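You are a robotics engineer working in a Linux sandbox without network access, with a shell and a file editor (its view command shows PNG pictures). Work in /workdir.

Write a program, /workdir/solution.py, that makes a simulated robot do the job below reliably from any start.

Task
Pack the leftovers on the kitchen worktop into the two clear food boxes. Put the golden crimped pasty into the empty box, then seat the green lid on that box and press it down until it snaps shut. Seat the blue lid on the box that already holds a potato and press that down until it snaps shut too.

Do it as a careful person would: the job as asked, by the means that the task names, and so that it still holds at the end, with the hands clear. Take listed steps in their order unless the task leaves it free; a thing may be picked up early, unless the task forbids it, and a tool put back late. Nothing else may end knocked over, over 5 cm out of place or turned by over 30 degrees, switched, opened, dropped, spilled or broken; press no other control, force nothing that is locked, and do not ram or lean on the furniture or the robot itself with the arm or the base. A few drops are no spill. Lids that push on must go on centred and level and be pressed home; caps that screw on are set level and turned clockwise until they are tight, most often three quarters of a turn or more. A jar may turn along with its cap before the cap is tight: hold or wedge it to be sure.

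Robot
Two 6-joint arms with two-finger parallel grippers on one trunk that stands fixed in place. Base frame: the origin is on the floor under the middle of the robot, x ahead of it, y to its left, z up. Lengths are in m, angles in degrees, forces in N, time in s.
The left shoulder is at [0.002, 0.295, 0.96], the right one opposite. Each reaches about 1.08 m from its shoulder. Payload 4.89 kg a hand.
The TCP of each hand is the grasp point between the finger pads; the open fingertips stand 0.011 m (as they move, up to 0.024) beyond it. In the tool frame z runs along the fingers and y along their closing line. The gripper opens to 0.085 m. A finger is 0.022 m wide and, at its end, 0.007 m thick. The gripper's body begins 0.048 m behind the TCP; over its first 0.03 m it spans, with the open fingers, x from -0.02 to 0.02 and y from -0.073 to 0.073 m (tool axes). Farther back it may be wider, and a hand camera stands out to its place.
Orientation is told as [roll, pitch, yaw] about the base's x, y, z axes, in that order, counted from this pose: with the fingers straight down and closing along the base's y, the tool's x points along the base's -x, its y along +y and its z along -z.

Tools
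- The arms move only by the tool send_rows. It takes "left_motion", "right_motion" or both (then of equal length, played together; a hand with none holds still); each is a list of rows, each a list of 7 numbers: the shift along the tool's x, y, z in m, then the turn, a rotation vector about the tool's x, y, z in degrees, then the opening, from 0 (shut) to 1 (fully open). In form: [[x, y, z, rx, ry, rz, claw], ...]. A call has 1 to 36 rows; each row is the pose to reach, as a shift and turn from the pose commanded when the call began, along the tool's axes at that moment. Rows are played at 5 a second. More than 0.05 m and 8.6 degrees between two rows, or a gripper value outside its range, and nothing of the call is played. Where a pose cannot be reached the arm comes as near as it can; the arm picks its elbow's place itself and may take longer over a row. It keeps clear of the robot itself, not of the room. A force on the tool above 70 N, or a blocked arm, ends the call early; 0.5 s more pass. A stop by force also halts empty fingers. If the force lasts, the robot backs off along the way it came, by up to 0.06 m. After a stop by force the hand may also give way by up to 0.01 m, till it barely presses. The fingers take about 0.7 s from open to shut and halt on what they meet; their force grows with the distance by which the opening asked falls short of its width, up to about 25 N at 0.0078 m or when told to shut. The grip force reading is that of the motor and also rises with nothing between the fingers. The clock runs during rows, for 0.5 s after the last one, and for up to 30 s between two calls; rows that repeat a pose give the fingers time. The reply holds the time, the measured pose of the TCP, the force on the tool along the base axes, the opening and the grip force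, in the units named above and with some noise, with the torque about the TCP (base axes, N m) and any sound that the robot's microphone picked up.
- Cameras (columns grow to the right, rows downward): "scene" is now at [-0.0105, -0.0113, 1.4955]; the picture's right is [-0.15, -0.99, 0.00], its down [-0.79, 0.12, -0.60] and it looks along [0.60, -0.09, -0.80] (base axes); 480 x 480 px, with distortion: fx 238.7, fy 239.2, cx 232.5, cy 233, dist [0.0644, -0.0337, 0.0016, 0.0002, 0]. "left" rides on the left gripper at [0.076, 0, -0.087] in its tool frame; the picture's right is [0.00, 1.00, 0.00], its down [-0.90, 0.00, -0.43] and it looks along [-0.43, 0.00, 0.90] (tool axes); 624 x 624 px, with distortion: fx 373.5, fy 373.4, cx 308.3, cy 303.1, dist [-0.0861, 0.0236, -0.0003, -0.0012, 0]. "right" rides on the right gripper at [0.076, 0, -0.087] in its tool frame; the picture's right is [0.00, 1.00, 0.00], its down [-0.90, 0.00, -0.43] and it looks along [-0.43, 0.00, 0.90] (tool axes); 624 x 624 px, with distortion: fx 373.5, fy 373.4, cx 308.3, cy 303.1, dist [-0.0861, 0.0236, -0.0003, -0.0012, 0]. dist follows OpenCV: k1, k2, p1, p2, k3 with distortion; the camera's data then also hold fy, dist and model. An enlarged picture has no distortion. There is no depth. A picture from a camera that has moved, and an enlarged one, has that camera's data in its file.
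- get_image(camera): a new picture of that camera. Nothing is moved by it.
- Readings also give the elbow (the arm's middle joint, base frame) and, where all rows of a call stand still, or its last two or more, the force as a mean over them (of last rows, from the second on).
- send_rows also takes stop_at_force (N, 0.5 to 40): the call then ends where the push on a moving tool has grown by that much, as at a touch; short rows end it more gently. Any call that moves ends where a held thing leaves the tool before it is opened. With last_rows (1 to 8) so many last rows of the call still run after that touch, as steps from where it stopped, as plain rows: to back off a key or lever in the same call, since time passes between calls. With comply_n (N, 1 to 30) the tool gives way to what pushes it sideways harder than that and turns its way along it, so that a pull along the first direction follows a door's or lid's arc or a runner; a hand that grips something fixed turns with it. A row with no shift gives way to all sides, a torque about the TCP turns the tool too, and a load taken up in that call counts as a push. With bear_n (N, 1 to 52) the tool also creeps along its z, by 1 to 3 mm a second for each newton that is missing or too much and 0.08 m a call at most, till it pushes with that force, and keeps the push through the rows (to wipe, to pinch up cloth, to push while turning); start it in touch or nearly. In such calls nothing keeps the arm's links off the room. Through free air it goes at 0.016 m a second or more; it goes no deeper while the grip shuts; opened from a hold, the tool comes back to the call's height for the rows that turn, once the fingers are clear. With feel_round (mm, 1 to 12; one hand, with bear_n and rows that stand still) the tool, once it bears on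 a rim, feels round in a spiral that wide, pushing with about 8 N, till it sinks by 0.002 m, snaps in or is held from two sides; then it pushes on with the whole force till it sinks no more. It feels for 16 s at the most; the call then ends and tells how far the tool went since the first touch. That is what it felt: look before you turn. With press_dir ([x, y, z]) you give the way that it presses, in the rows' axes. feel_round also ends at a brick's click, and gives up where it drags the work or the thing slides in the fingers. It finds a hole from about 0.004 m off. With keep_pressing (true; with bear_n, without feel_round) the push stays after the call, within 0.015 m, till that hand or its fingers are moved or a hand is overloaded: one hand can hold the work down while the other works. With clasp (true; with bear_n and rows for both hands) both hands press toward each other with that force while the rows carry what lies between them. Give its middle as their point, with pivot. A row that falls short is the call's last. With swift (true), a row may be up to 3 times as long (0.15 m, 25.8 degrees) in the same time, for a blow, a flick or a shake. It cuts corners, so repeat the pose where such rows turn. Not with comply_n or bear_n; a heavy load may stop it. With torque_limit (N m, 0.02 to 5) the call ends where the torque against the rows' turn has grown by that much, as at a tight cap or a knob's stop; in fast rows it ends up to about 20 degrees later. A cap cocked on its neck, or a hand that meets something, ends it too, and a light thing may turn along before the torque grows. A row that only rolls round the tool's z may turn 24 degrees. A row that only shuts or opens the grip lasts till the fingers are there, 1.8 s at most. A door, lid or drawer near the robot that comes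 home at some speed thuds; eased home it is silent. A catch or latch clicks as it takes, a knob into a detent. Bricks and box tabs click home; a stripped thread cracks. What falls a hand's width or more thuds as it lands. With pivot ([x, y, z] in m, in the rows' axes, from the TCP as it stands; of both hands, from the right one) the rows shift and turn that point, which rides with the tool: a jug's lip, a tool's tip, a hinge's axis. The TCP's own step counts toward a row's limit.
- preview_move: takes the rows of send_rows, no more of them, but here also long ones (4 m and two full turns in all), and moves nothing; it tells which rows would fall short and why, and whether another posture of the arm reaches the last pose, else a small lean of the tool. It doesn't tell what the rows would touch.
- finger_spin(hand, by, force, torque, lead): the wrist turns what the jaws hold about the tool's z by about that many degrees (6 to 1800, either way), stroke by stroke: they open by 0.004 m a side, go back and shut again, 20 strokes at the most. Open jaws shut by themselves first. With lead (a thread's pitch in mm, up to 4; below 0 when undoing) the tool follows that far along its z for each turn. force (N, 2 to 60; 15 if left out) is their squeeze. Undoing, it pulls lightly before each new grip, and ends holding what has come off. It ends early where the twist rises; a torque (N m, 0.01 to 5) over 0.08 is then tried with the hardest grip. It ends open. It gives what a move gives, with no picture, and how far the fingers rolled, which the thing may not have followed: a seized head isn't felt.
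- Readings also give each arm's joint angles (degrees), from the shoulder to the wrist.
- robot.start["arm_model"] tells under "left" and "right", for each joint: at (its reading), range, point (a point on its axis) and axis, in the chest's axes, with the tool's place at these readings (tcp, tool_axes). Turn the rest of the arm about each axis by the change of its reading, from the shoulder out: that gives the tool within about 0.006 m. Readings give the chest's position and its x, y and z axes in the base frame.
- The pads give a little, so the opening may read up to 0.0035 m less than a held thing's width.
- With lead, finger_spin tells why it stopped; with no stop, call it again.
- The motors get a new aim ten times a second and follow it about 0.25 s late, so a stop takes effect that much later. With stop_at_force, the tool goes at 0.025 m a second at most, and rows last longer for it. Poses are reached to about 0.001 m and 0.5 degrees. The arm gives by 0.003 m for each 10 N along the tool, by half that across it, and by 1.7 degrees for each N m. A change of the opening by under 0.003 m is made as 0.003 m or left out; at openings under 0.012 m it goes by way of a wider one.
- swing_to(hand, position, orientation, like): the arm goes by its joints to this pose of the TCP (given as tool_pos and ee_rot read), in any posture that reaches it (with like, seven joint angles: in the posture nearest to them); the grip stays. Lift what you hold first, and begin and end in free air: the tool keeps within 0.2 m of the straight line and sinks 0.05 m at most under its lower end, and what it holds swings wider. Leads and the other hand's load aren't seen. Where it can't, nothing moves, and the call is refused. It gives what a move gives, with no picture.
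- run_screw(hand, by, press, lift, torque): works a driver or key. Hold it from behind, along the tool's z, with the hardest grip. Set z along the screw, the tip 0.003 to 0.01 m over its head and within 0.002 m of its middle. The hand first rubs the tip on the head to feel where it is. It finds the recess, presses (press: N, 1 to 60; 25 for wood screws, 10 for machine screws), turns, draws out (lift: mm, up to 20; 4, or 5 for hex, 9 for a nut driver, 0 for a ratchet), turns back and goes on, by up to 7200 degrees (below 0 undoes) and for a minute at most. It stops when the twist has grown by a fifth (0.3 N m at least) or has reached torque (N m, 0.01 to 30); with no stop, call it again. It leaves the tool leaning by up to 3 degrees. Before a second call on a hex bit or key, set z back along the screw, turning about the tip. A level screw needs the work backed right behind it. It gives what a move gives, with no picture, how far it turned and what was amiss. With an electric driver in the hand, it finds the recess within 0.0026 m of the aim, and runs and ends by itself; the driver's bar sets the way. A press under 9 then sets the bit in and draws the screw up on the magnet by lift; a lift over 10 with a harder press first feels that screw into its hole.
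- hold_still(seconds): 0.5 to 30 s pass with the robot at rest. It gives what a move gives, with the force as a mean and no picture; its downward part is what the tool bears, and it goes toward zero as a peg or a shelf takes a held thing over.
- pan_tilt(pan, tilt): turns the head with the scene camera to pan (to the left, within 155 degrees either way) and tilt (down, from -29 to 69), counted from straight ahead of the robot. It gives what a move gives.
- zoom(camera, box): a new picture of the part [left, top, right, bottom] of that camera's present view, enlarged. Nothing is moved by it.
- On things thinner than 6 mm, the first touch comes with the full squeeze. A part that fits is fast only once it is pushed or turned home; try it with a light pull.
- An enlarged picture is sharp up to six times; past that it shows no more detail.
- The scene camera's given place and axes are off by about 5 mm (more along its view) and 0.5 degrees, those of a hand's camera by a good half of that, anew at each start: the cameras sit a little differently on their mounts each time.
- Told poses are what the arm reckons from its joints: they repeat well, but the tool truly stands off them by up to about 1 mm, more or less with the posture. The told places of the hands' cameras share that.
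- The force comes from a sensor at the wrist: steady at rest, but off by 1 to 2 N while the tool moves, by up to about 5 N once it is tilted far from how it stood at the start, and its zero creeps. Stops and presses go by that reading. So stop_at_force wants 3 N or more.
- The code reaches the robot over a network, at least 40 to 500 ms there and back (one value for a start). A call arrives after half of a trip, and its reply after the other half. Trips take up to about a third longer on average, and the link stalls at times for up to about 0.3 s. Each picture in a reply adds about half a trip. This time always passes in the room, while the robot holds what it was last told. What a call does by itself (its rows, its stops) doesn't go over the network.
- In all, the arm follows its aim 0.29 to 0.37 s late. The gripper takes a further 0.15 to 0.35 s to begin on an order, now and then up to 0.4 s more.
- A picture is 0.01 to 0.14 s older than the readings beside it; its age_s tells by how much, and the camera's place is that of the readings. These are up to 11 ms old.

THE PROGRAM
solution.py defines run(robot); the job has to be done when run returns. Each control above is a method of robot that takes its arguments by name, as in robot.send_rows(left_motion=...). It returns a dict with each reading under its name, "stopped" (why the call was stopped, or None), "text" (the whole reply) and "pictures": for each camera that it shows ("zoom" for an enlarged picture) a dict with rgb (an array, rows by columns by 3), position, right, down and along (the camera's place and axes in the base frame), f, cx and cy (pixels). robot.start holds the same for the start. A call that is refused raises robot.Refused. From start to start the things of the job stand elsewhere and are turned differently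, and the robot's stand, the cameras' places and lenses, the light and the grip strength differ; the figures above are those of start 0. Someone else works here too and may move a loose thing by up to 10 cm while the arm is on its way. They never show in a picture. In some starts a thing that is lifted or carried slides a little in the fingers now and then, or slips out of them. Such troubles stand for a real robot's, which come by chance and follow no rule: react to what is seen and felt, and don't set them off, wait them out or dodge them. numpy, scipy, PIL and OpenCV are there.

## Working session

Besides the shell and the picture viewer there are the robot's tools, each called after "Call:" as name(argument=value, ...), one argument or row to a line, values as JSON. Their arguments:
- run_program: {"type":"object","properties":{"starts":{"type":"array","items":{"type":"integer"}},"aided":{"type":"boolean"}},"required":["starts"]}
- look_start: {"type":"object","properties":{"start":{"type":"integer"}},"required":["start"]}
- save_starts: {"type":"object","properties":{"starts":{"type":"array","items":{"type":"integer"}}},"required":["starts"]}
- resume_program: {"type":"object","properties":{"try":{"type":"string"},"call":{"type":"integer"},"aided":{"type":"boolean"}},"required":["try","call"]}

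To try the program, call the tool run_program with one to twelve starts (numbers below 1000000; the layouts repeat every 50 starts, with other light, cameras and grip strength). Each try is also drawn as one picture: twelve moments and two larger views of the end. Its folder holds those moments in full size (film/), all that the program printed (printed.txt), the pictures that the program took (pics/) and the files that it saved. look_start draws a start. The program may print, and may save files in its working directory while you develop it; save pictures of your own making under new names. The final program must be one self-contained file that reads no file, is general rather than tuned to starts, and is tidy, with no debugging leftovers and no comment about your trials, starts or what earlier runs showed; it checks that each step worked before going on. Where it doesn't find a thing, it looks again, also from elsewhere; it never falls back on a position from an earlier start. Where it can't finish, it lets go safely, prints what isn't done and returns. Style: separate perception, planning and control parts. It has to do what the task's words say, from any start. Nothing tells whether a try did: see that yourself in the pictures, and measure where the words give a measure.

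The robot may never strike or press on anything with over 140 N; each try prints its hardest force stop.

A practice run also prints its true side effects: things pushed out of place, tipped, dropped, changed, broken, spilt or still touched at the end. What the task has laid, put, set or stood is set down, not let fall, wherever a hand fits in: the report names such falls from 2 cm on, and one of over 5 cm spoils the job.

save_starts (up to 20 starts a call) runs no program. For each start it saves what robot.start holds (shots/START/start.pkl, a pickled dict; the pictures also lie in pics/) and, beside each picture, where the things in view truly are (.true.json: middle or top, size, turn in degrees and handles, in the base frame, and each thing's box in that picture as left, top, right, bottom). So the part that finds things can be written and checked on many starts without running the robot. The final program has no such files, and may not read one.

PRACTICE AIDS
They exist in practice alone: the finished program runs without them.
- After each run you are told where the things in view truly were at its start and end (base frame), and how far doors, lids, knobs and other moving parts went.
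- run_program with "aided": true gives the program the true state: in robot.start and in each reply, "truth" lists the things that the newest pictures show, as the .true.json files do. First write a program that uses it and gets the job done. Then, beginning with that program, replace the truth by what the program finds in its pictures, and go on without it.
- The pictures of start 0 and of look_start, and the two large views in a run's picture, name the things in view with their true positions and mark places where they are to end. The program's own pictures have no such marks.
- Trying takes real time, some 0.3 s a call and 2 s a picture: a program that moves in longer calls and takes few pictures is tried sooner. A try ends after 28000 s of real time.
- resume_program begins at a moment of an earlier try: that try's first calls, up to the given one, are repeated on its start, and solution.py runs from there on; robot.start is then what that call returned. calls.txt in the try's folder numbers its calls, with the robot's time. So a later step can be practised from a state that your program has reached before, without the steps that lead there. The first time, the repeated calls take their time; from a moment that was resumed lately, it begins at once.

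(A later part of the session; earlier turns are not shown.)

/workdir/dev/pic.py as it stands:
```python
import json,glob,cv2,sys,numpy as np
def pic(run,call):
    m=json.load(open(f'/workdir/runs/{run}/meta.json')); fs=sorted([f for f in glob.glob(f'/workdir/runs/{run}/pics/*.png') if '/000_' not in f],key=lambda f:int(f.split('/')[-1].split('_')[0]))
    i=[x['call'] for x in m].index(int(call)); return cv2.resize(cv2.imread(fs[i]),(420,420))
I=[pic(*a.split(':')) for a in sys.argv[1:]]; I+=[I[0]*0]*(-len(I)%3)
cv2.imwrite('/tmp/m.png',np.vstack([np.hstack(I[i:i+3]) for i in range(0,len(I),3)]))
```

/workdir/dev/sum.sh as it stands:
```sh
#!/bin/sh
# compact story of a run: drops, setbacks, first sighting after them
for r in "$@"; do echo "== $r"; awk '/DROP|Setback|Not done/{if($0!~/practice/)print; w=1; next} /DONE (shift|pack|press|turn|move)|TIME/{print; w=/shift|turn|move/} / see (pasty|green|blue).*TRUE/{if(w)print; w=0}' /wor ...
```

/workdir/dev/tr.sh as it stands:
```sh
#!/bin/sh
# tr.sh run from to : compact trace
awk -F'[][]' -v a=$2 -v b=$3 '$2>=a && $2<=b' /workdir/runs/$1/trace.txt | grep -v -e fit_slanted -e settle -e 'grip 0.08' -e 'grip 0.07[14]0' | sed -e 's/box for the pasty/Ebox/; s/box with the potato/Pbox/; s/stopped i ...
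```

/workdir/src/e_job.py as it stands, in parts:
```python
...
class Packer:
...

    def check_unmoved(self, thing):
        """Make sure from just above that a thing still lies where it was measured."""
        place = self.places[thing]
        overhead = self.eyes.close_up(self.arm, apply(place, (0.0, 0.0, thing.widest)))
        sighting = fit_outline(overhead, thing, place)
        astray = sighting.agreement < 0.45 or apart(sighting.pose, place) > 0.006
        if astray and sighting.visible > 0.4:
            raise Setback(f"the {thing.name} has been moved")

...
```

Call:
run_program(
  starts=[6,27,13,119,130,62,107,23],
  aided=true,
)

```text
start 6: the program ran to its end; ended at 385 s after 169 calls; force stops 0; side effects: none; picture: runs/054_start6/film.png
truly, at the start (base frame, m): pasty middle [0.667, 0.193, 0.947], turned 66.0 degrees; food box middle [0.778, -0.051, 0.96], turned -85.0 degrees; food box middle [0.508, 0.165, 0.96], turned -91.0 degrees; baking potato middle [0.508, 0.165, 0.959], turned -91.0 degrees; lid middle [0.494, -0.175, 0.948], turned -91.0 degrees; lid middle [0.52, 0.335, 0.948], turned -91.0 degrees
truly, at the end (base frame, m): pasty middle [0.779, -0.051, 0.962], turned 91.0 degrees; food box middle [0.785, -0.05, 0.96], turned -85.0 degrees; food box middle [0.516, 0.165, 0.96], turned -91.0 degrees; third cooker-side wall cupboard cupboard door middle [0.747, -0.195, 1.678], turned to 0.0 degrees (shut 0.0, open 94.0)
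truly, parts that move: third cooker-side wall cupboard cupboard door turns from 0 (shut) to 94 (open) degrees: 0 at the start, 0 to 0 on the way, 0 at the end; top north units drawer slides from 0 (shut) to 475 (open) mm: 0 at the start, 0 to 0 on the way, 0 at the end; dial turns from 0 (shut) to 355 (open) degrees: 0 at the start, 0 to 0 on the way, 0 at the end; second north units drawer slides from 0 (shut) to 475 (open) mm: 0 at the start, 0 to 0 on the way, 0 at the end; pressure cooker stop button slides from 0 (shut) to 3 (open) mm: -0 at the start, -0 to -0 on the way, -0 at the end; third north units drawer slides from 0 (shut) to 475 (open) mm: 0 at the start, 0 to 0 on the way, 0 at the end; pressure cooker lid catch slides from 0 (shut) to 20 (open) mm: 0 at the start, 0 to 0 on the way, 0 at the end; pressure cooker start button slides from 0 (shut) to 3 (open) mm: -0 at the start, -0 to -0 on the way, -0 at the end

start 27: the program ran to its end; ended at 388 s after 185 calls; force stops 0; side effects: none; picture: runs/054_start27/film.png
truly, at the start (base frame, m): pasty middle [0.809, 0.234, 0.947], turned -64.0 degrees; food box middle [0.706, -0.047, 0.96], turned 2.0 degrees; food box middle [0.504, 0.206, 0.96], turned -86.0 degrees; lid middle [0.52, -0.133, 0.948], turned -86.0 degrees; baking potato middle [0.504, 0.206, 0.959], turned -86.0 degrees; lid middle [0.502, 0.377, 0.948], turned -86.0 degrees
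truly, at the end (base frame, m): pasty middle [0.704, -0.043, 0.962], turned -3.0 degrees; food box middle [0.705, -0.049, 0.96], turned 2.0 degrees; food box middle [0.508, 0.201, 0.96], turned -86.0 degrees; second cooker-side wall cupboard cupboard door middle [0.748, 0.213, 1.678], turned to 0.0 degrees (shut 0.0, open 94.0)
truly, parts that move: second cooker-side wall cupboard cupboard door turns from 0 (shut) to 94 (open) degrees: 0 at the start, 0 to 0 on the way, 0 at the end; top north units drawer slides from 0 (shut) to 475 (open) mm: 0 at the start, 0 to 0 on the way, 0 at the end; dial turns from 0 (shut) to 355 (open) degrees: 0 at the start, 0 to 0 on the way, 0 at the end; second north units drawer slides from 0 (shut) to 475 (open) mm: 0 at the start, 0 to 0 on the way, 0 at the end; pressure cooker stop button slides from 0 (shut) to 3 (open) mm: -0 at the start, -0 to -0 on the way, -0 at the end; pressure cooker lid catch slides from 0 (shut) to 20 (open) mm: 0 at the start, 0 to 0 on the way, 0 at the end; pressure cooker start button slides from 0 (shut) to 3 (open) mm: -0 at the start, -0 to -0 on the way, -0 at the end

start 13: the program ran to its end; ended at 821 s after 337 calls; force stops 0; side effects: food box/cap on the floor; picture: runs/054_start13/film.png
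truly, at the start (base frame, m): pasty middle [1.017, -0.273, 0.947], turned -102.0 degrees; food box middle [0.874, -0.082, 0.96], turned -132.0 degrees; food box middle [0.943, 0.098, 0.96], turned -132.0 degrees; cooker front left knob middle [0.263, -0.543, 0.857], turned to 180.0 degrees (shut 180.0, open 0.0); cooker back left knob middle [0.194, -0.62, 0.857], turned to 180.0 degrees (shut 180.0, open 0.0)
truly, at the end (base frame, m): food box middle [0.877, -0.087, 0.96], turned -134.0 degrees; food box middle [0.939, 0.099, 0.96], turned -129.0 degrees
truly, parts that move: cooker front left knob turns from 180 (shut) to 0 (open) degrees: 180 at the start, 180 to 180 on the way, 180 at the end; cooker back left knob turns from 180 (shut) to 0 (open) degrees: 180 at the start, 180 to 180 on the way, 180 at the end; top north units drawer slides from 0 (shut) to 475 (open) mm: 0 at the start, 0 to 0 on the way, 0 at the end; dial turns from 0 (shut) to 355 (open) degrees: 0 at the start, 0 to 0 on the way, 0 at the end; second north units drawer slides from 0 (shut) to 475 (open) mm: 0 at the start, 0 to 0 on the way, 0 at the end; pressure cooker lid catch slides from 0 (shut) to 20 (open) mm: 0 at the start, 0 to 0 on the way, 0 at the end; pressure cooker stop button slides from 0 (shut) to 3 (open) mm: -0 at the start, -0 to -0 on the way, -0 at the end; pressure cooker start button slides from 0 (shut) to 3 (open) mm: -0 at the start, -0 to -0 on the way, -0 at the end
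TIME UP

start 119: the program ran to its end; ended at 357 s after 159 calls; force stops 0; side effects: none; picture: runs/054_start119/film.png
truly, at the start (base frame, m): pasty middle [0.679, -0.009, 0.947], turned 80.0 degrees; food box middle [0.569, -0.041, 0.96], turned -91.0 degrees; food box middle [0.501, 0.14, 0.96], turned -91.0 degrees; lid middle [0.487, -0.2, 0.948], turned -91.0 degrees; baking potato middle [0.501, 0.14, 0.959], turned -91.0 degrees; lid middle [0.513, 0.31, 0.948], turned -91.0 degrees; saucepan lid middle [0.681, -0.401, 1.045], turned -151.0 degrees; saucepan middle [0.609, -0.442, 0.979], turned -151.0 degrees; baking potato middle [0.694, 0.357, 0.954], turned -91.0 degrees
truly, at the end (base frame, m): pasty middle [0.561, -0.041, 0.962], turned 90.0 degrees; food box middle [0.567, -0.04, 0.96], turned -90.0 degrees; food box middle [0.506, 0.14, 0.96], turned -91.0 degrees; third cooker-side wall cupboard cupboard door middle [0.74, -0.22, 1.678], turned to 0.0 degrees (shut 0.0, open 94.0)
truly, parts that move: third cooker-side wall cupboard cupboard door turns from 0 (shut) to 94 (open) degrees: 0 at the start, 0 to 0 on the way, 0 at the end; top north units drawer slides from 0 (shut) to 475 (open) mm: 0 at the start, 0 to 0 on the way, 0 at the end; dial turns from 0 (shut) to 355 (open) degrees: 0 at the start, 0 to 0 on the way, 0 at the end; second north units drawer slides from 0 (shut) to 475 (open) mm: 0 at the start, 0 to 0 on the way, 0 at the end; pressure cooker stop button slides from 0 (shut) to 3 (open) mm: -0 at the start, -0 to -0 on the way, -0 at the end; pressure cooker lid catch slides from 0 (shut) to 20 (open) mm: 0 at the start, 0 to 0 on the way, 0 at the end; pressure cooker start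 button slides from 0 (shut) to 3 (open) mm: -0 at the start, -0 to -0 on the way, -0 at the end

start 130: the program ran to its end; ended at 391 s after 145 calls; force stops 0; side effects: none; picture: runs/054_start130/film.png
truly, at the start (base frame, m): pasty middle [0.953, 0.174, 0.947], turned -125.0 degrees; food box middle [0.705, -0.113, 0.96], turned 158.0 degrees; food box middle [0.515, 0.171, 0.96], turned -88.0 degrees; lid middle [0.518, -0.169, 0.948], turned -88.0 degrees; baking potato middle [0.515, 0.171, 0.959], turned -88.0 degrees; saucepan lid middle [0.723, -0.36, 1.045], turned -148.0 degrees; lid middle [0.519, 0.341, 0.948], turned -88.0 degrees; saucepan middle [0.652, -0.404, 0.979], turned -148.0 degrees; baking potato middle [0.697, 0.398, 0.954], turned -88.0 degrees
truly, at the end (base frame, m): pasty middle [0.911, 0.282, 0.947], turned -143.0 degrees; food box middle [0.705, -0.113, 0.96], turned 158.0 degrees; food box middle [0.515, 0.171, 0.96], turned -88.0 degrees
truly, parts that move: top north units drawer slides from 0 (shut) to 475 (open) mm: 0 at the start, 0 to 0 on the way, 0 at the end; dial turns from 0 (shut) to 355 (open) degrees: 0 at the start, 0 to 0.1 on the way, 0.1 at the end; second north units drawer slides from 0 (shut) to 475 (open) mm: 0 at the start, 0 to 0 on the way, 0 at the end; pressure cooker lid claw slides from 0 (shut) to 20 (open) mm: 0 at the start, 0 to 0 on the way, 0 at the end; pressure cooker stop button slides from 0 (shut) to 3 (open) mm: -0 at the start, -0 to -0 on the way, -0 at the end; pressure cooker lid catch slides from 0 (shut) to 20 (open) mm: 0 at the start, 0 to 0 on the way, 0 at the end; pressure cooker start button slides from 0 (shut) to 3 (open) mm: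 -0 at the start, -0 to -0 on the way, -0 at the end
Not done: put the pasty into the empty box
Not done: shut the box for the pasty with the green lid
Not done: shut the box with the potato with the blue lid
Not done: leave the box for the pasty in its place
Not done: leave the box with the potato in its place

start 62: the program ran to its end; ended at 372 s after 167 calls; force stops 0; side effects: none; picture: runs/054_start62/film.png
truly, at the start (base frame, m): pasty middle [0.771, 0.072, 0.947], turned -174.0 degrees; food box middle [0.747, -0.213, 0.96], turned -31.0 degrees; food box middle [0.531, 0.094, 0.96], turned -93.0 degrees; baking potato middle [0.531, 0.094, 0.959], turned -93.0 degrees; lid middle [0.551, 0.263, 0.948], turned -93.0 degrees; lid middle [0.502, -0.245, 0.948], turned -93.0 degrees; baking potato middle [0.733, 0.303, 0.954], turned -93.0 degrees; saucepan lid middle [0.688, -0.454, 1.045], turned -153.0 degrees
truly, at the end (base frame, m): pasty middle [0.751, -0.211, 0.962], turned 147.0 degrees; food box middle [0.751, -0.205, 0.96], turned -29.0 degrees; food box middle [0.536, 0.094, 0.96], turned -93.0 degrees
truly, parts that move: top north units drawer slides from 0 (shut) to 475 (open) mm: 0 at the start, 0 to 0 on the way, 0 at the end; dial turns from 0 (shut) to 355 (open) degrees: 0 at the start, 0 to 0 on the way, 0 at the end; second north units drawer slides from 0 (shut) to 475 (open) mm: 0 at the start, 0 to 0 on the way, 0 at the end; pressure cooker stop button slides from 0 (shut) to 3 (open) mm: -0 at the start, -0 to -0 on the way, -0 at the end; pressure cooker lid catch slides from 0 (shut) to 20 (open) mm: 0 at the start, 0 to 0 on the way, 0 at the end; pressure cooker start button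 slides from 0 (shut) to 3 (open) mm: -0 at the start, -0 to -0 on the way, -0 at the end

start 107: the program ran to its end; ended at 483 s after 213 calls; force stops 0; side effects: none; picture: runs/054_start107/film.png
truly, at the start (base frame, m): pasty middle [0.629, 0.164, 0.947], turned -34.0 degrees; food box middle [0.667, -0.043, 0.96], turned 6.0 degrees; food box middle [0.441, 0.135, 0.96], turned -90.0 degrees; baking potato middle [0.441, 0.135, 0.959], turned -90.0 degrees; lid middle [0.451, 0.305, 0.948], turned -90.0 degrees; lid middle [0.43, -0.205, 0.948], turned -90.0 degrees; baking potato middle [0.631, 0.355, 0.954], turned -90.0 degrees; saucepan lid middle [0.627, -0.404, 1.045], turned -150.0 degrees; dial middle [0.811, 0.304, 0.978], turned to 0.0 degrees (shut 0.0, open 355.0); kitchen timer middle [0.811, 0.304, 0.947], turned -90.0 degrees; saucepan middle [0.555, -0.445, 0.979], turned -150.0 degrees; pressure cooker lid catch middle [0.627, 0.615, 1.181], slid to 0.0 (shut 0.0, open 0.02); top north units drawer middle [0.603, 0.131, 0.805], slid to 0.0 (shut 0.0, open 0.475)
truly, at the end (base frame, m): pasty middle [0.666, -0.032, 0.962], turned 1.0 degrees; food box middle [0.667, -0.038, 0.96], turned 7.0 degrees; food box middle [0.445, 0.135, 0.96], turned -91.0 degrees; third cooker-side wall cupboard cupboard door middle [0.684, -0.222, 1.678], turned to 0.0 degrees (shut 0.0, open 94.0); second cooker-side wall cupboard cupboard door middle [0.685, 0.124, 1.678], turned to 0.0 degrees (shut 0.0, open 94.0)
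truly, parts that move: dial turns from 0 (shut) to 355 (open) degrees: 0 at the start, 0 to 0 on the way, 0 at the end; pressure cooker lid catch slides from 0 (shut) to 20 (open) mm: 0 at the start, 0 to 0 on the way, 0 at the end; top north units drawer slides from 0 (shut) to 475 (open) mm: 0 at the start, 0 to 0 on the way, 0 at the end; second cooker-side wall cupboard cupboard door turns from 0 (shut) to 94 (open) degrees: 0 at the start, 0 to 0 on the way, 0 at the end; third cooker-side wall cupboard cupboard door turns from 0 (shut) to 94 (open) degrees: 0 at the start, 0 to 0 on the way, 0 at the end; second north units drawer slides from 0 (shut) to 475 (open) mm: 0 at the start, 0 to 0 on the way, 0 at the end; pressure cooker stop button slides from 0 (shut) to 3 (open) mm: -0 at the start, -0 to -0 on the way, -0 at the end; third north units drawer slides from 0 (shut) to 475 (open) mm: 0 at the start, 0 to 0 on the way, 0 at the end

start 23: the program ran to its end; ended at 330 s after 148 calls; force stops 0; side effects: none; picture: runs/054_start23/film.png
truly, at the start (base frame, m): pasty middle [0.702, 0.14, 0.947], turned 162.0 degrees; food box middle [0.636, -0.156, 0.96], turned 70.0 degrees; food box middle [0.488, 0.131, 0.96], turned -96.0 degrees; baking potato middle [0.488, 0.131, 0.959], turned -96.0 degrees; lid middle [0.445, -0.207, 0.948], turned -96.0 degrees; lid middle [0.515, 0.299, 0.948], turned -96.0 degrees
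truly, at the end (base frame, m): pasty middle [0.637, -0.157, 0.962], turned -105.0 degrees; food box middle [0.632, -0.154, 0.96], turned 70.0 degrees; food box middle [0.492, 0.131, 0.96], turned -95.0 degrees; third cooker-side wall cupboard cupboard door middle [0.696, -0.249, 1.678], turned to 0.0 degrees (shut 0.0, open 94.0); second cooker-side wall cupboard cupboard door middle [0.73, 0.096, 1.678], turned to 0.0 degrees (shut 0.0, open 94.0)
truly, parts that move: second cooker-side wall cupboard cupboard door turns from 0 (shut) to 94 (open) degrees: 0 at the start, 0 to 0 on the way, 0 at the end; third cooker-side wall cupboard cupboard door turns from 0 (shut) to 94 (open) degrees: 0 at the start, 0 to 0 on the way, 0 at the end; top north units drawer slides from 0 (shut) to 475 (open) mm: 0 at the start, 0 to 0 on the way, 0 at the end; dial turns from 0 (shut) to 355 (open) degrees: 0 at the start, 0 to 0 on the way, 0 at the end; second north units drawer slides from 0 (shut) to 475 (open) mm: 0 at the start, 0 to 0 on the way, 0 at the end; pressure cooker stop button slides from 0 (shut) to 3 (open) mm: -0 at the start, -0 to -0 on the way, -0 at the end; third north units drawer slides from 0 (shut) to 475 (open) mm: 0 at the start, 0 to 0 on the way, 0 at the end; pressure cooker lid catch slides from 0 (shut) to 20 (open) mm: 0 at the start, 0 to 0 on the way, 0 at the end
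```

```bash
cd /workdir; N=40 dev/sum.sh $(ls runs | grep ^054) | grep -v "DONE pack"; echo; grep -h check_unmoved runs/054*/trace.txt | sed 's/ \[.*//; s/check_unmoved //' | cut -c1-75 | sed 's/ 0.0 mm;.* \(\S*\) deg/ \1/; s/ -0.0 mm;.* \(\S*\) deg/ \1/' | paste - - -
```

```text
== 054_start107
[58]  8 (right hand): the held thing left the tool
[64] see green lid 0.88/1.00 [0.9570 y67.1 t0.0] TRUE [0.514, -0.155, 0.948] y-113.0 t0
[85]  3 (right hand): the held thing left the tool
[90] see green lid 0.97/1.00 [0.9993 y6.7 t0.0] TRUE [0.666, -0.041, 0.991] y-173.0 t0
[126] DONE press_lid right lean 0
[142]  8 (right hand): the held thing left the tool
[146] see blue lid 1.00/1.00 [0.9745 y100.1 t39.3] TRUE [0.516, 0.165, 0.968] y-80.0 t40
[168]  9 (left hand): the held thing left the tool
[174] see blue lid 0.62/0.64 [0.9737 y100.3 t39.4] TRUE [0.516, 0.175, 0.968] y-79.0 t40
[211] DONE press_lid left lean 0
== 054_start119
[40] the pasty has been moved
[47] see pasty 0.59/0.67 [0.9300 y84.9 t0.0] TRUE [0.742, 0.023, 0.947] y85.0 t0
[115] DONE press_lid right lean 0
[157] DONE press_lid right lean 0
== 054_start13
[33] DONE shift_free right lean 28
[36] see pasty 0.95/1.00 [0.9300 y-101.2 t0.0] TRUE [0.932, -0.184, 0.947] y-101.0 t0
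[103] DONE press_lid right lean 10
[129] DONE shift_free left lean 40
[132] see blue lid 0.91/1.00 [0.9570 y48.6 t0.0] TRUE [1.036, 0.245, 0.948] y-131.0 t0
[143] the box with the potato is no longer where it was
[144]  9 (left hand): the held thing left the tool
[151] see blue lid 0.58/0.58 [0.9570 y49.5 t0.0] TRUE [1.024, 0.242, 0.948] y-131.0 t0
[162]  5 (left hand): the held thing left the tool
[166] see blue lid 0.72/0.97 [0.9570 y50.6 t0.0] TRUE [1.029, 0.252, 0.948] y-130.0 t0
[182] the box with the potato is no longer where it was
[191] see blue lid 0.92/0.95 [0.9570 y50.6 t0.0] TRUE [1.03, 0.252, 0.948] y-130.0 t0
[204] the box with the potato is no longer where it was
[213] see blue lid 0.89/0.94 [0.9570 y51.0 t0.0] TRUE [1.03, 0.251, 0.948] y-129.0 t0
[226] the box with the potato is no longer where it was
[235] see blue lid 0.89/0.94 [0.9570 y51.4 t0.0] TRUE [1.03, 0.252, 0.948] y-129.0 t0
[244]  3 (left hand): the held thing left the tool
[250] see blue lid 0.97/1.00 [0.9570 y54.7 t0.0] TRUE [1.013, 0.256, 0.948] y-125.0 t0
[263] the box with the potato is no longer where it was
[264]  9 (left hand): the held thing left the tool
[271] see blue lid 0.01/0.45 [0.9300 y87.3 t180.0] TRUE [0.877, -0.087, 0.989] y-134.0 t0
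[304] the blue lid is not to be found
[309] see blue lid 0.02/0.52 [0.9993 y30.2 t0.0] TRUE [0.877, -0.087, 0.989] y-134.0 t0
[337] TIME UP
== 054_start130
[32] DONE shift_free left lean 30
[35] see pasty 0.92/1.00 [0.9300 y-143.0 t0.0] TRUE [0.911, 0.282, 0.947] y-143.0 t0
[40] the fingers did not come down where they should
[44] see pasty 0.23/0.48 [0.9630 y0.0 t180.0] TRUE [0.911, 0.282, 0.947] y-143.0 t0
[51] the fingers did not come down where they should
[55] see pasty 0.47/0.98 [0.9734 y169.2 t61.8] TRUE [0.911, 0.282, 0.947] y-143.0 t0
[62] the fingers did not come down where they should
[66] see pasty 0.48/1.00 [0.9734 y169.2 t62.2] TRUE [0.911, 0.282, 0.947] y-143.0 t0
[73] the fingers did not come down where they should
[77] see pasty 0.48/0.91 [0.9734 y169.2 t61.9] TRUE [0.911, 0.282, 0.947] y-143.0 t0
[84] the fingers did not come down where they should
[88] see pasty 0.22/0.48 [0.9630 y0.0 t180.0] TRUE [0.911, 0.282, 0.947] y-143.0 t0
[96] the fingers did not come down where they should
[100] see pasty 0.24/0.34 [0.9910 y-121.6 t0.0] TRUE [0.911, 0.282, 0.947] y-143.0 t0
[107] the fingers did not come down where they should
[111] see pasty 0.48/0.92 [0.9733 y169.3 t62.0] TRUE [0.911, 0.282, 0.947] y-143.0 t0
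[118] the fingers did not come down where they should
[122] see pasty 0.29/0.48 [0.9300 y-116.2 t0.0] TRUE [0.911, 0.282, 0.947] y-143.0 t0
[129] the fingers did not come down where they should
[133] see pasty 0.48/1.00 [0.9736 y168.9 t62.3] TRUE [0.911, 0.282, 0.947] y-143.0 t0
[141] the fingers did not come down where they should
[145] PRINT Not done: put the pasty into the empty box
[145] PRINT Not done: shut the box for the pasty with the green lid
[145] PRINT Not done: shut the box with the potato with the blue lid
[145] PRINT Not done: leave the box for the pasty in its place
[145] PRINT Not done: leave the box with the potato in its place
== 054_start23
[32]  7 (right hand): the held thing left the tool
[37] see pasty 0.25/0.67 [0.9300 y-31.2 t0.0] TRUE [0.702, 0.141, 0.947] y164.0 t0
[102] DONE press_lid right lean 0
[146] DONE press_lid right lean 0
== 054_start27
[35]  6 (left hand): the held thing left the tool
[40] see pasty 0.33/0.62 [0.9674 y-21.0 t126.4] TRUE [0.809, 0.234, 0.947] y-64.0 t0
[57]  7 (left hand): the held thing left the tool
[62] see pasty 0.41/0.80 [0.9803 y-73.5 t138.7] TRUE [0.787, 0.198, 0.947] y-72.0 t0
[140] DONE press_lid right lean 0
[183] DONE press_lid right lean 0
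== 054_start6
[82] DONE press_lid right lean 0
[123] the blue lid does not lie on the box
[128] see blue lid 1.00/1.00 [0.9993 y88.9 t0.0] TRUE [0.513, 0.164, 0.991] y-91.0 t0
[167] DONE press_lid left lean 0
== 054_start62
[34] the pasty has been moved
[38] see pasty 0.15/0.52 [0.9300 y-8.3 t0.0] TRUE [0.823, 0.051, 0.947] y-175.0 t0
[78]  6 (right hand): the held thing left the tool
[85] see green lid 0.95/1.00 [0.9570 y87.2 t0.0] TRUE [0.501, -0.245, 0.948] y-93.0 t0
[121] DONE press_lid right lean 0
[165] DONE press_lid right lean 0

[21] pasty 0.87/1.00 (1.1 -0.2 -0.3)	[49] green lid 0.78/0.81 (0.5 0.3 -0.2)	[66] green lid 0.81/0.81 (0.1 -0.1 0.1)
[133] blue lid 0.80/0.80 (-0.1 -0.5 0.0)	[40] pasty 0.00/0.67 (0.0 -0.0 -0.0)	[51] pasty 0.91/1.00 (0.6 1.2 0.3)
[80] green lid 0.80/0.80 (0.3 -0.5 -0.3)	[122] blue lid 0.77/0.78 (-0.1 0.4 -0.0)	[25] pasty 0.08/0.11 (-4.0 -0.3 8.3)
[38] pasty 0.83/1.00 (1.0 -0.4 0.2)	[66] green lid 0.79/0.83 (-0.3 -0.0 -0.1)	[120] blue lid 0.67/0.67 (-0.6 0.1 0.1)
[134] blue lid 0.69/0.86 (-0.1 0.4 -0.2)	[155] blue lid 0.59/0.70 (1.7 0.2 -0.2)	[168] blue lid 0.68/0.84 (0.3 -0.2 -0.3)
[193] blue lid 0.68/0.88 (0.0 0.4 -0.2)	[215] blue lid 0.64/0.83 (-0.3 0.3 -0.3)	[237] blue lid 0.75/0.88 (0.7 0.1 -0.1)
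[252] blue lid 0.65/0.72 (0.2 -0.3 -0.1)	[21] pasty 0.20/0.31 (0.5 -0.9 -0.7)	[37] pasty 0.92/1.00 (0.5 0.6 -0.1)
[48] pasty 0.92/1.00 (-1.2 0.6 -0.2)	[59] pasty 0.91/1.00 (0.2 0.4 -0.0)	[70] pasty 0.90/1.00 (0.4 0.6 -0.3)
[81] pasty 0.90/1.00 (-1.0 0.3 -0.5)	[92] pasty 0.91/1.00 (0.6 0.6 -0.2)	[104] pasty 0.91/1.00 (0.4 0.4 -0.2)
[115] pasty 0.92/1.00 (0.0 0.1 -0.2)	[126] pasty 0.91/1.00 (-0.2 0.7 -0.2)	[137] pasty 0.92/1.00 (-0.8 0.9 -0.4)
[21] pasty 0.89/1.00 (-1.0 0.7 0.3)	[41] pasty 0.89/1.00 (-1.6 0.5 0.4)	[67] green lid 0.78/0.80 (-0.1 0.2 -0.3)
[109] blue lid 0.77/0.78 (0.7 -1.1 0.0)	[21] pasty 0.88/1.00 (0.8 0.4 -0.7)	[44] pasty 0.88/1.00 (1.1 0.2 -0.4)
[66] pasty 0.92/1.00 (1.5 -0.3 -0.4)	[105] green lid 0.78/0.81 (0.2 -0.2 -0.3)	[147] blue lid 0.80/0.83 (0.2 -0.2 0.0)
[21] pasty 0.87/1.00 (1.2 0.4 -0.4)	[50] green lid 0.75/0.80 (0.2 -0.2 -0.2)	[102] blue lid 0.80/0.81 (-0.1 -0.0 -0.1)
[34] pasty 0.09/1.00 (-53.7 0.8 -83.9)	[42] pasty 0.80/1.00 (-0.7 0.8 -0.2)	[70] green lid 0.73/0.80 (0.6 0.3 0.0)
[87] green lid 0.76/0.81 (0.6 0.4 -0.0)	[128] blue lid 0.81/0.81 (-0.3 -0.2 -0.0)	
```

```bash
cd /workdir; dev/tr.sh 054_start13 104 152; dev/tr.sh 054_start13 176 184; dev/tr.sh 054_start13 256 266; dev/tr.sh 054_start130 15 46; python3 dev/pic.py 054_start13:143 054_start13:182 054_start130:35 054_start130:37
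```

```text
[116] see Pbox 0.93/1.00 [0.9426 0.0988 y48.2] TRUE [0.943, 0.098, 0.96] y-132.0 t0
[118] see blue lid 0.91/1.00 [1.0646 0.2183 0.9570 y48.1] TRUE [1.064, 0.218, 0.948] y-132.0 t0
[120] check_unmoved blue lid 0.67/0.67 (-0.6 0.1 0.0 mm; 0.0 0.0 0.1 deg) [1.0641 0.2179 0.9570 y48.2] TRUE [1.064, 0.218, 0.948] y-132.0 t0
[121] feel False [-0.3 -0.5 -0.2] z 1.0038 gap 0.0000 g 26.2
[123] feel True [-0.1  0.3  6.9] z 0.9779 gap 0.0000 g 22.1
[127] feel False [0.1 0.5 0.8] z 0.9785 gap 0.0000 g 25.8
[129] DONE shift_free left lean 40
[132] see blue lid 0.91/1.00 [1.0367 0.2448 0.9570 y48.6] TRUE [1.036, 0.245, 0.948] y-131.0 t0
[134] check_unmoved blue lid 0.69/0.86 (-0.1 0.4 0.0 mm; 0.0 0.0 -0.2 deg) [1.0363 0.2450 0.9570 y48.4] TRUE [1.036, 0.245, 0.948] y-131.0 t0
[135] feel False [-0.1 -0.   0.1] z 1.0046 gap 0.0300 g 0.0
[137] feel True [-0.1 -0.5  7. ] z 0.9785 gap 0.0300 g 0.3
[139] grip 0.0000 z 0.9795 gap 0.0118 g 32.1
[140] DONE pick_up left lean 30
[142] check_load blue lid 0.30/0.42 (0.3 -0.0 -0.5 mm; -0.1 0.9 -0.0 deg) [0.9475 0.0740 1.0307 y48.2 t1.0] TRUE [0.947, 0.074, 1.022] y-131.0 t0
[143] bring_over Pbox 0.20/0.31 (0.1 0.6 0.0 mm; 0.0 0.0 0.1 deg) [0.9422 0.0992 y48.4] TRUE [0.943, 0.098, 0.96] y-132.0 t0
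[143] PRINT Setback: the Pbox is no longer where it was
[144] PRINT   [144] STOP  9 (left hand): the held thing left the tool
[144] PRINT Setback:  9 (left hand): the held thing left the tool
[145] grip 0.0120 z 1.0049 gap 0.0118 g 0.0
[146] DONE set_down left lean 30
[149] see Pbox 0.97/1.00 [0.9426 0.0986 y48.2] TRUE [0.943, 0.098, 0.96] y-132.0 t0
[151] see blue lid 0.58/0.58 [1.0249 0.2419 0.9570 y49.5] TRUE [1.024, 0.242, 0.948] y-131.0 t0
[176] DONE pick_up left lean 30
[178] check_load blue lid 0.30/0.42 (0.7 0.1 -2.1 mm; 1.6 3.9 0.0 deg) [0.9429 0.0748 1.0295 y48.2 t4.3] TRUE [0.943, 0.075, 1.02] y-132.0 t4
[179] bring_over Pbox 0.22/0.27 (-1.3 2.9 0.0 mm; 0.0 0.0 2.8 deg) [0.9396 0.0995 y51.0] TRUE [0.94, 0.099, 0.96] y-129.0 t0
[181] check_load blue lid 0.33/0.41 (0.5 0.1 -2.0 mm; 1.5 3.4 0.0 deg) [0.9393 0.0807 1.0298 y51.0 t3.6] TRUE [0.939, 0.081, 1.02] y-129.0 t4
[182] bring_over Pbox 0.16/0.19 (0.2 -2.9 0.0 mm; 0.0 0.0 -3.7 deg) [0.9420 0.0979 y47.4] TRUE [0.94, 0.099, 0.96] y-129.0 t0
[182] PRINT Setback: the Pbox is no longer where it was
[184] feel False [-0.1 -0.6  0.9] z 0.9799 gap 0.0118 g 31.6
[259] grip 0.0000 z 0.9790 gap 0.0118 g 19.5
[260] DONE pick_up left lean 30
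[262] check_load blue lid 0.25/0.44 (4.0 0.2 -2.7 mm; 3.3 -2.4 -0.0 deg) [0.9375 0.0831 1.0289 y51.6 t4.3] TRUE [0.934, 0.08, 1.018] y-128.0 t4
[263] bring_over Pbox 0.02/0.02 (1.1 -0.9 0.0 mm; 0.0 0.0 0.5 deg) [0.9410 0.0997 y51.7] TRUE [0.939, 0.099, 0.96] y-129.0 t0
[263] PRINT Setback: the Pbox is no longer where it was
[264] PRINT   [264] STOP  9 (left hand): the held thing left the tool
[264] PRINT Setback:  9 (left hand): the held thing left the tool
[265] grip 0.0168 z 1.0032 gap 0.0170 g 0.1
[266] DONE set_down left lean 30
[17] see Ebox 0.97/1.00 [0.7050 -0.1126 y158.3] TRUE [0.705, -0.113, 0.96] y158.0 t0
[17] see pasty 0.31/0.52 [0.8188 -0.2042 y-114.7] TRUE [0.953, 0.174, 0.947] y-125.0 t0
[19] see pasty 0.94/1.00 [0.9523 0.1736 y-124.9] TRUE [0.953, 0.174, 0.947] y-125.0 t0
[21] check_unmoved pasty 0.20/0.31 (0.5 -0.9 0.0 mm; 0.0 -0.0 -0.7 deg) [0.9513 0.1737 y-125.7] TRUE [0.953, 0.174, 0.947] y-125.0 t0
[22] feel False [-0.2 -0.2  0.9] z 0.9855 gap 0.0399 g 0.1
[23] feel False [-0.2  0.1 -0.7] z 0.9584 gap 0.0399 g 0.1
[30] feel False [ 0.7 -0.4  0.4] z 0.9589 gap 0.0399 g 0.0
[32] DONE shift_free left lean 30
[35] see pasty 0.92/1.00 [0.9109 0.2829 y-143.0] TRUE [0.911, 0.282, 0.947] y-143.0 t0
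[37] check_unmoved pasty 0.92/1.00 (0.5 0.6 0.0 mm; 0.0 -0.0 -0.1 deg) [0.9108 0.2821 y-143.1] TRUE [0.911, 0.282, 0.947] y-143.0 t0
[38] feel False [ 0.2  0.1 -0. ] z 0.9668 gap 0.0852 g 0.0
[40] feel True [ 0.  -0.2 24.6] z 0.9584 gap 0.0852 g 0.0
[40] PRINT Setback: the fingers did not come down where they should
[42] DONE set_down left lean 0
[44] see Ebox 0.96/1.00 [0.7048 -0.1125 y158.3] TRUE [0.705, -0.113, 0.96] y158.0 t0
[44] see pasty 0.23/0.48 [0.8199 -0.2059 0.9630 y0.0 t180.0] TRUE [0.911, 0.282, 0.947] y-143.0 t0
[46] see pasty 0.89/1.00 [0.9099 0.2821 y-142.7] TRUE [0.911, 0.282, 0.947] y-143.0 t0
```

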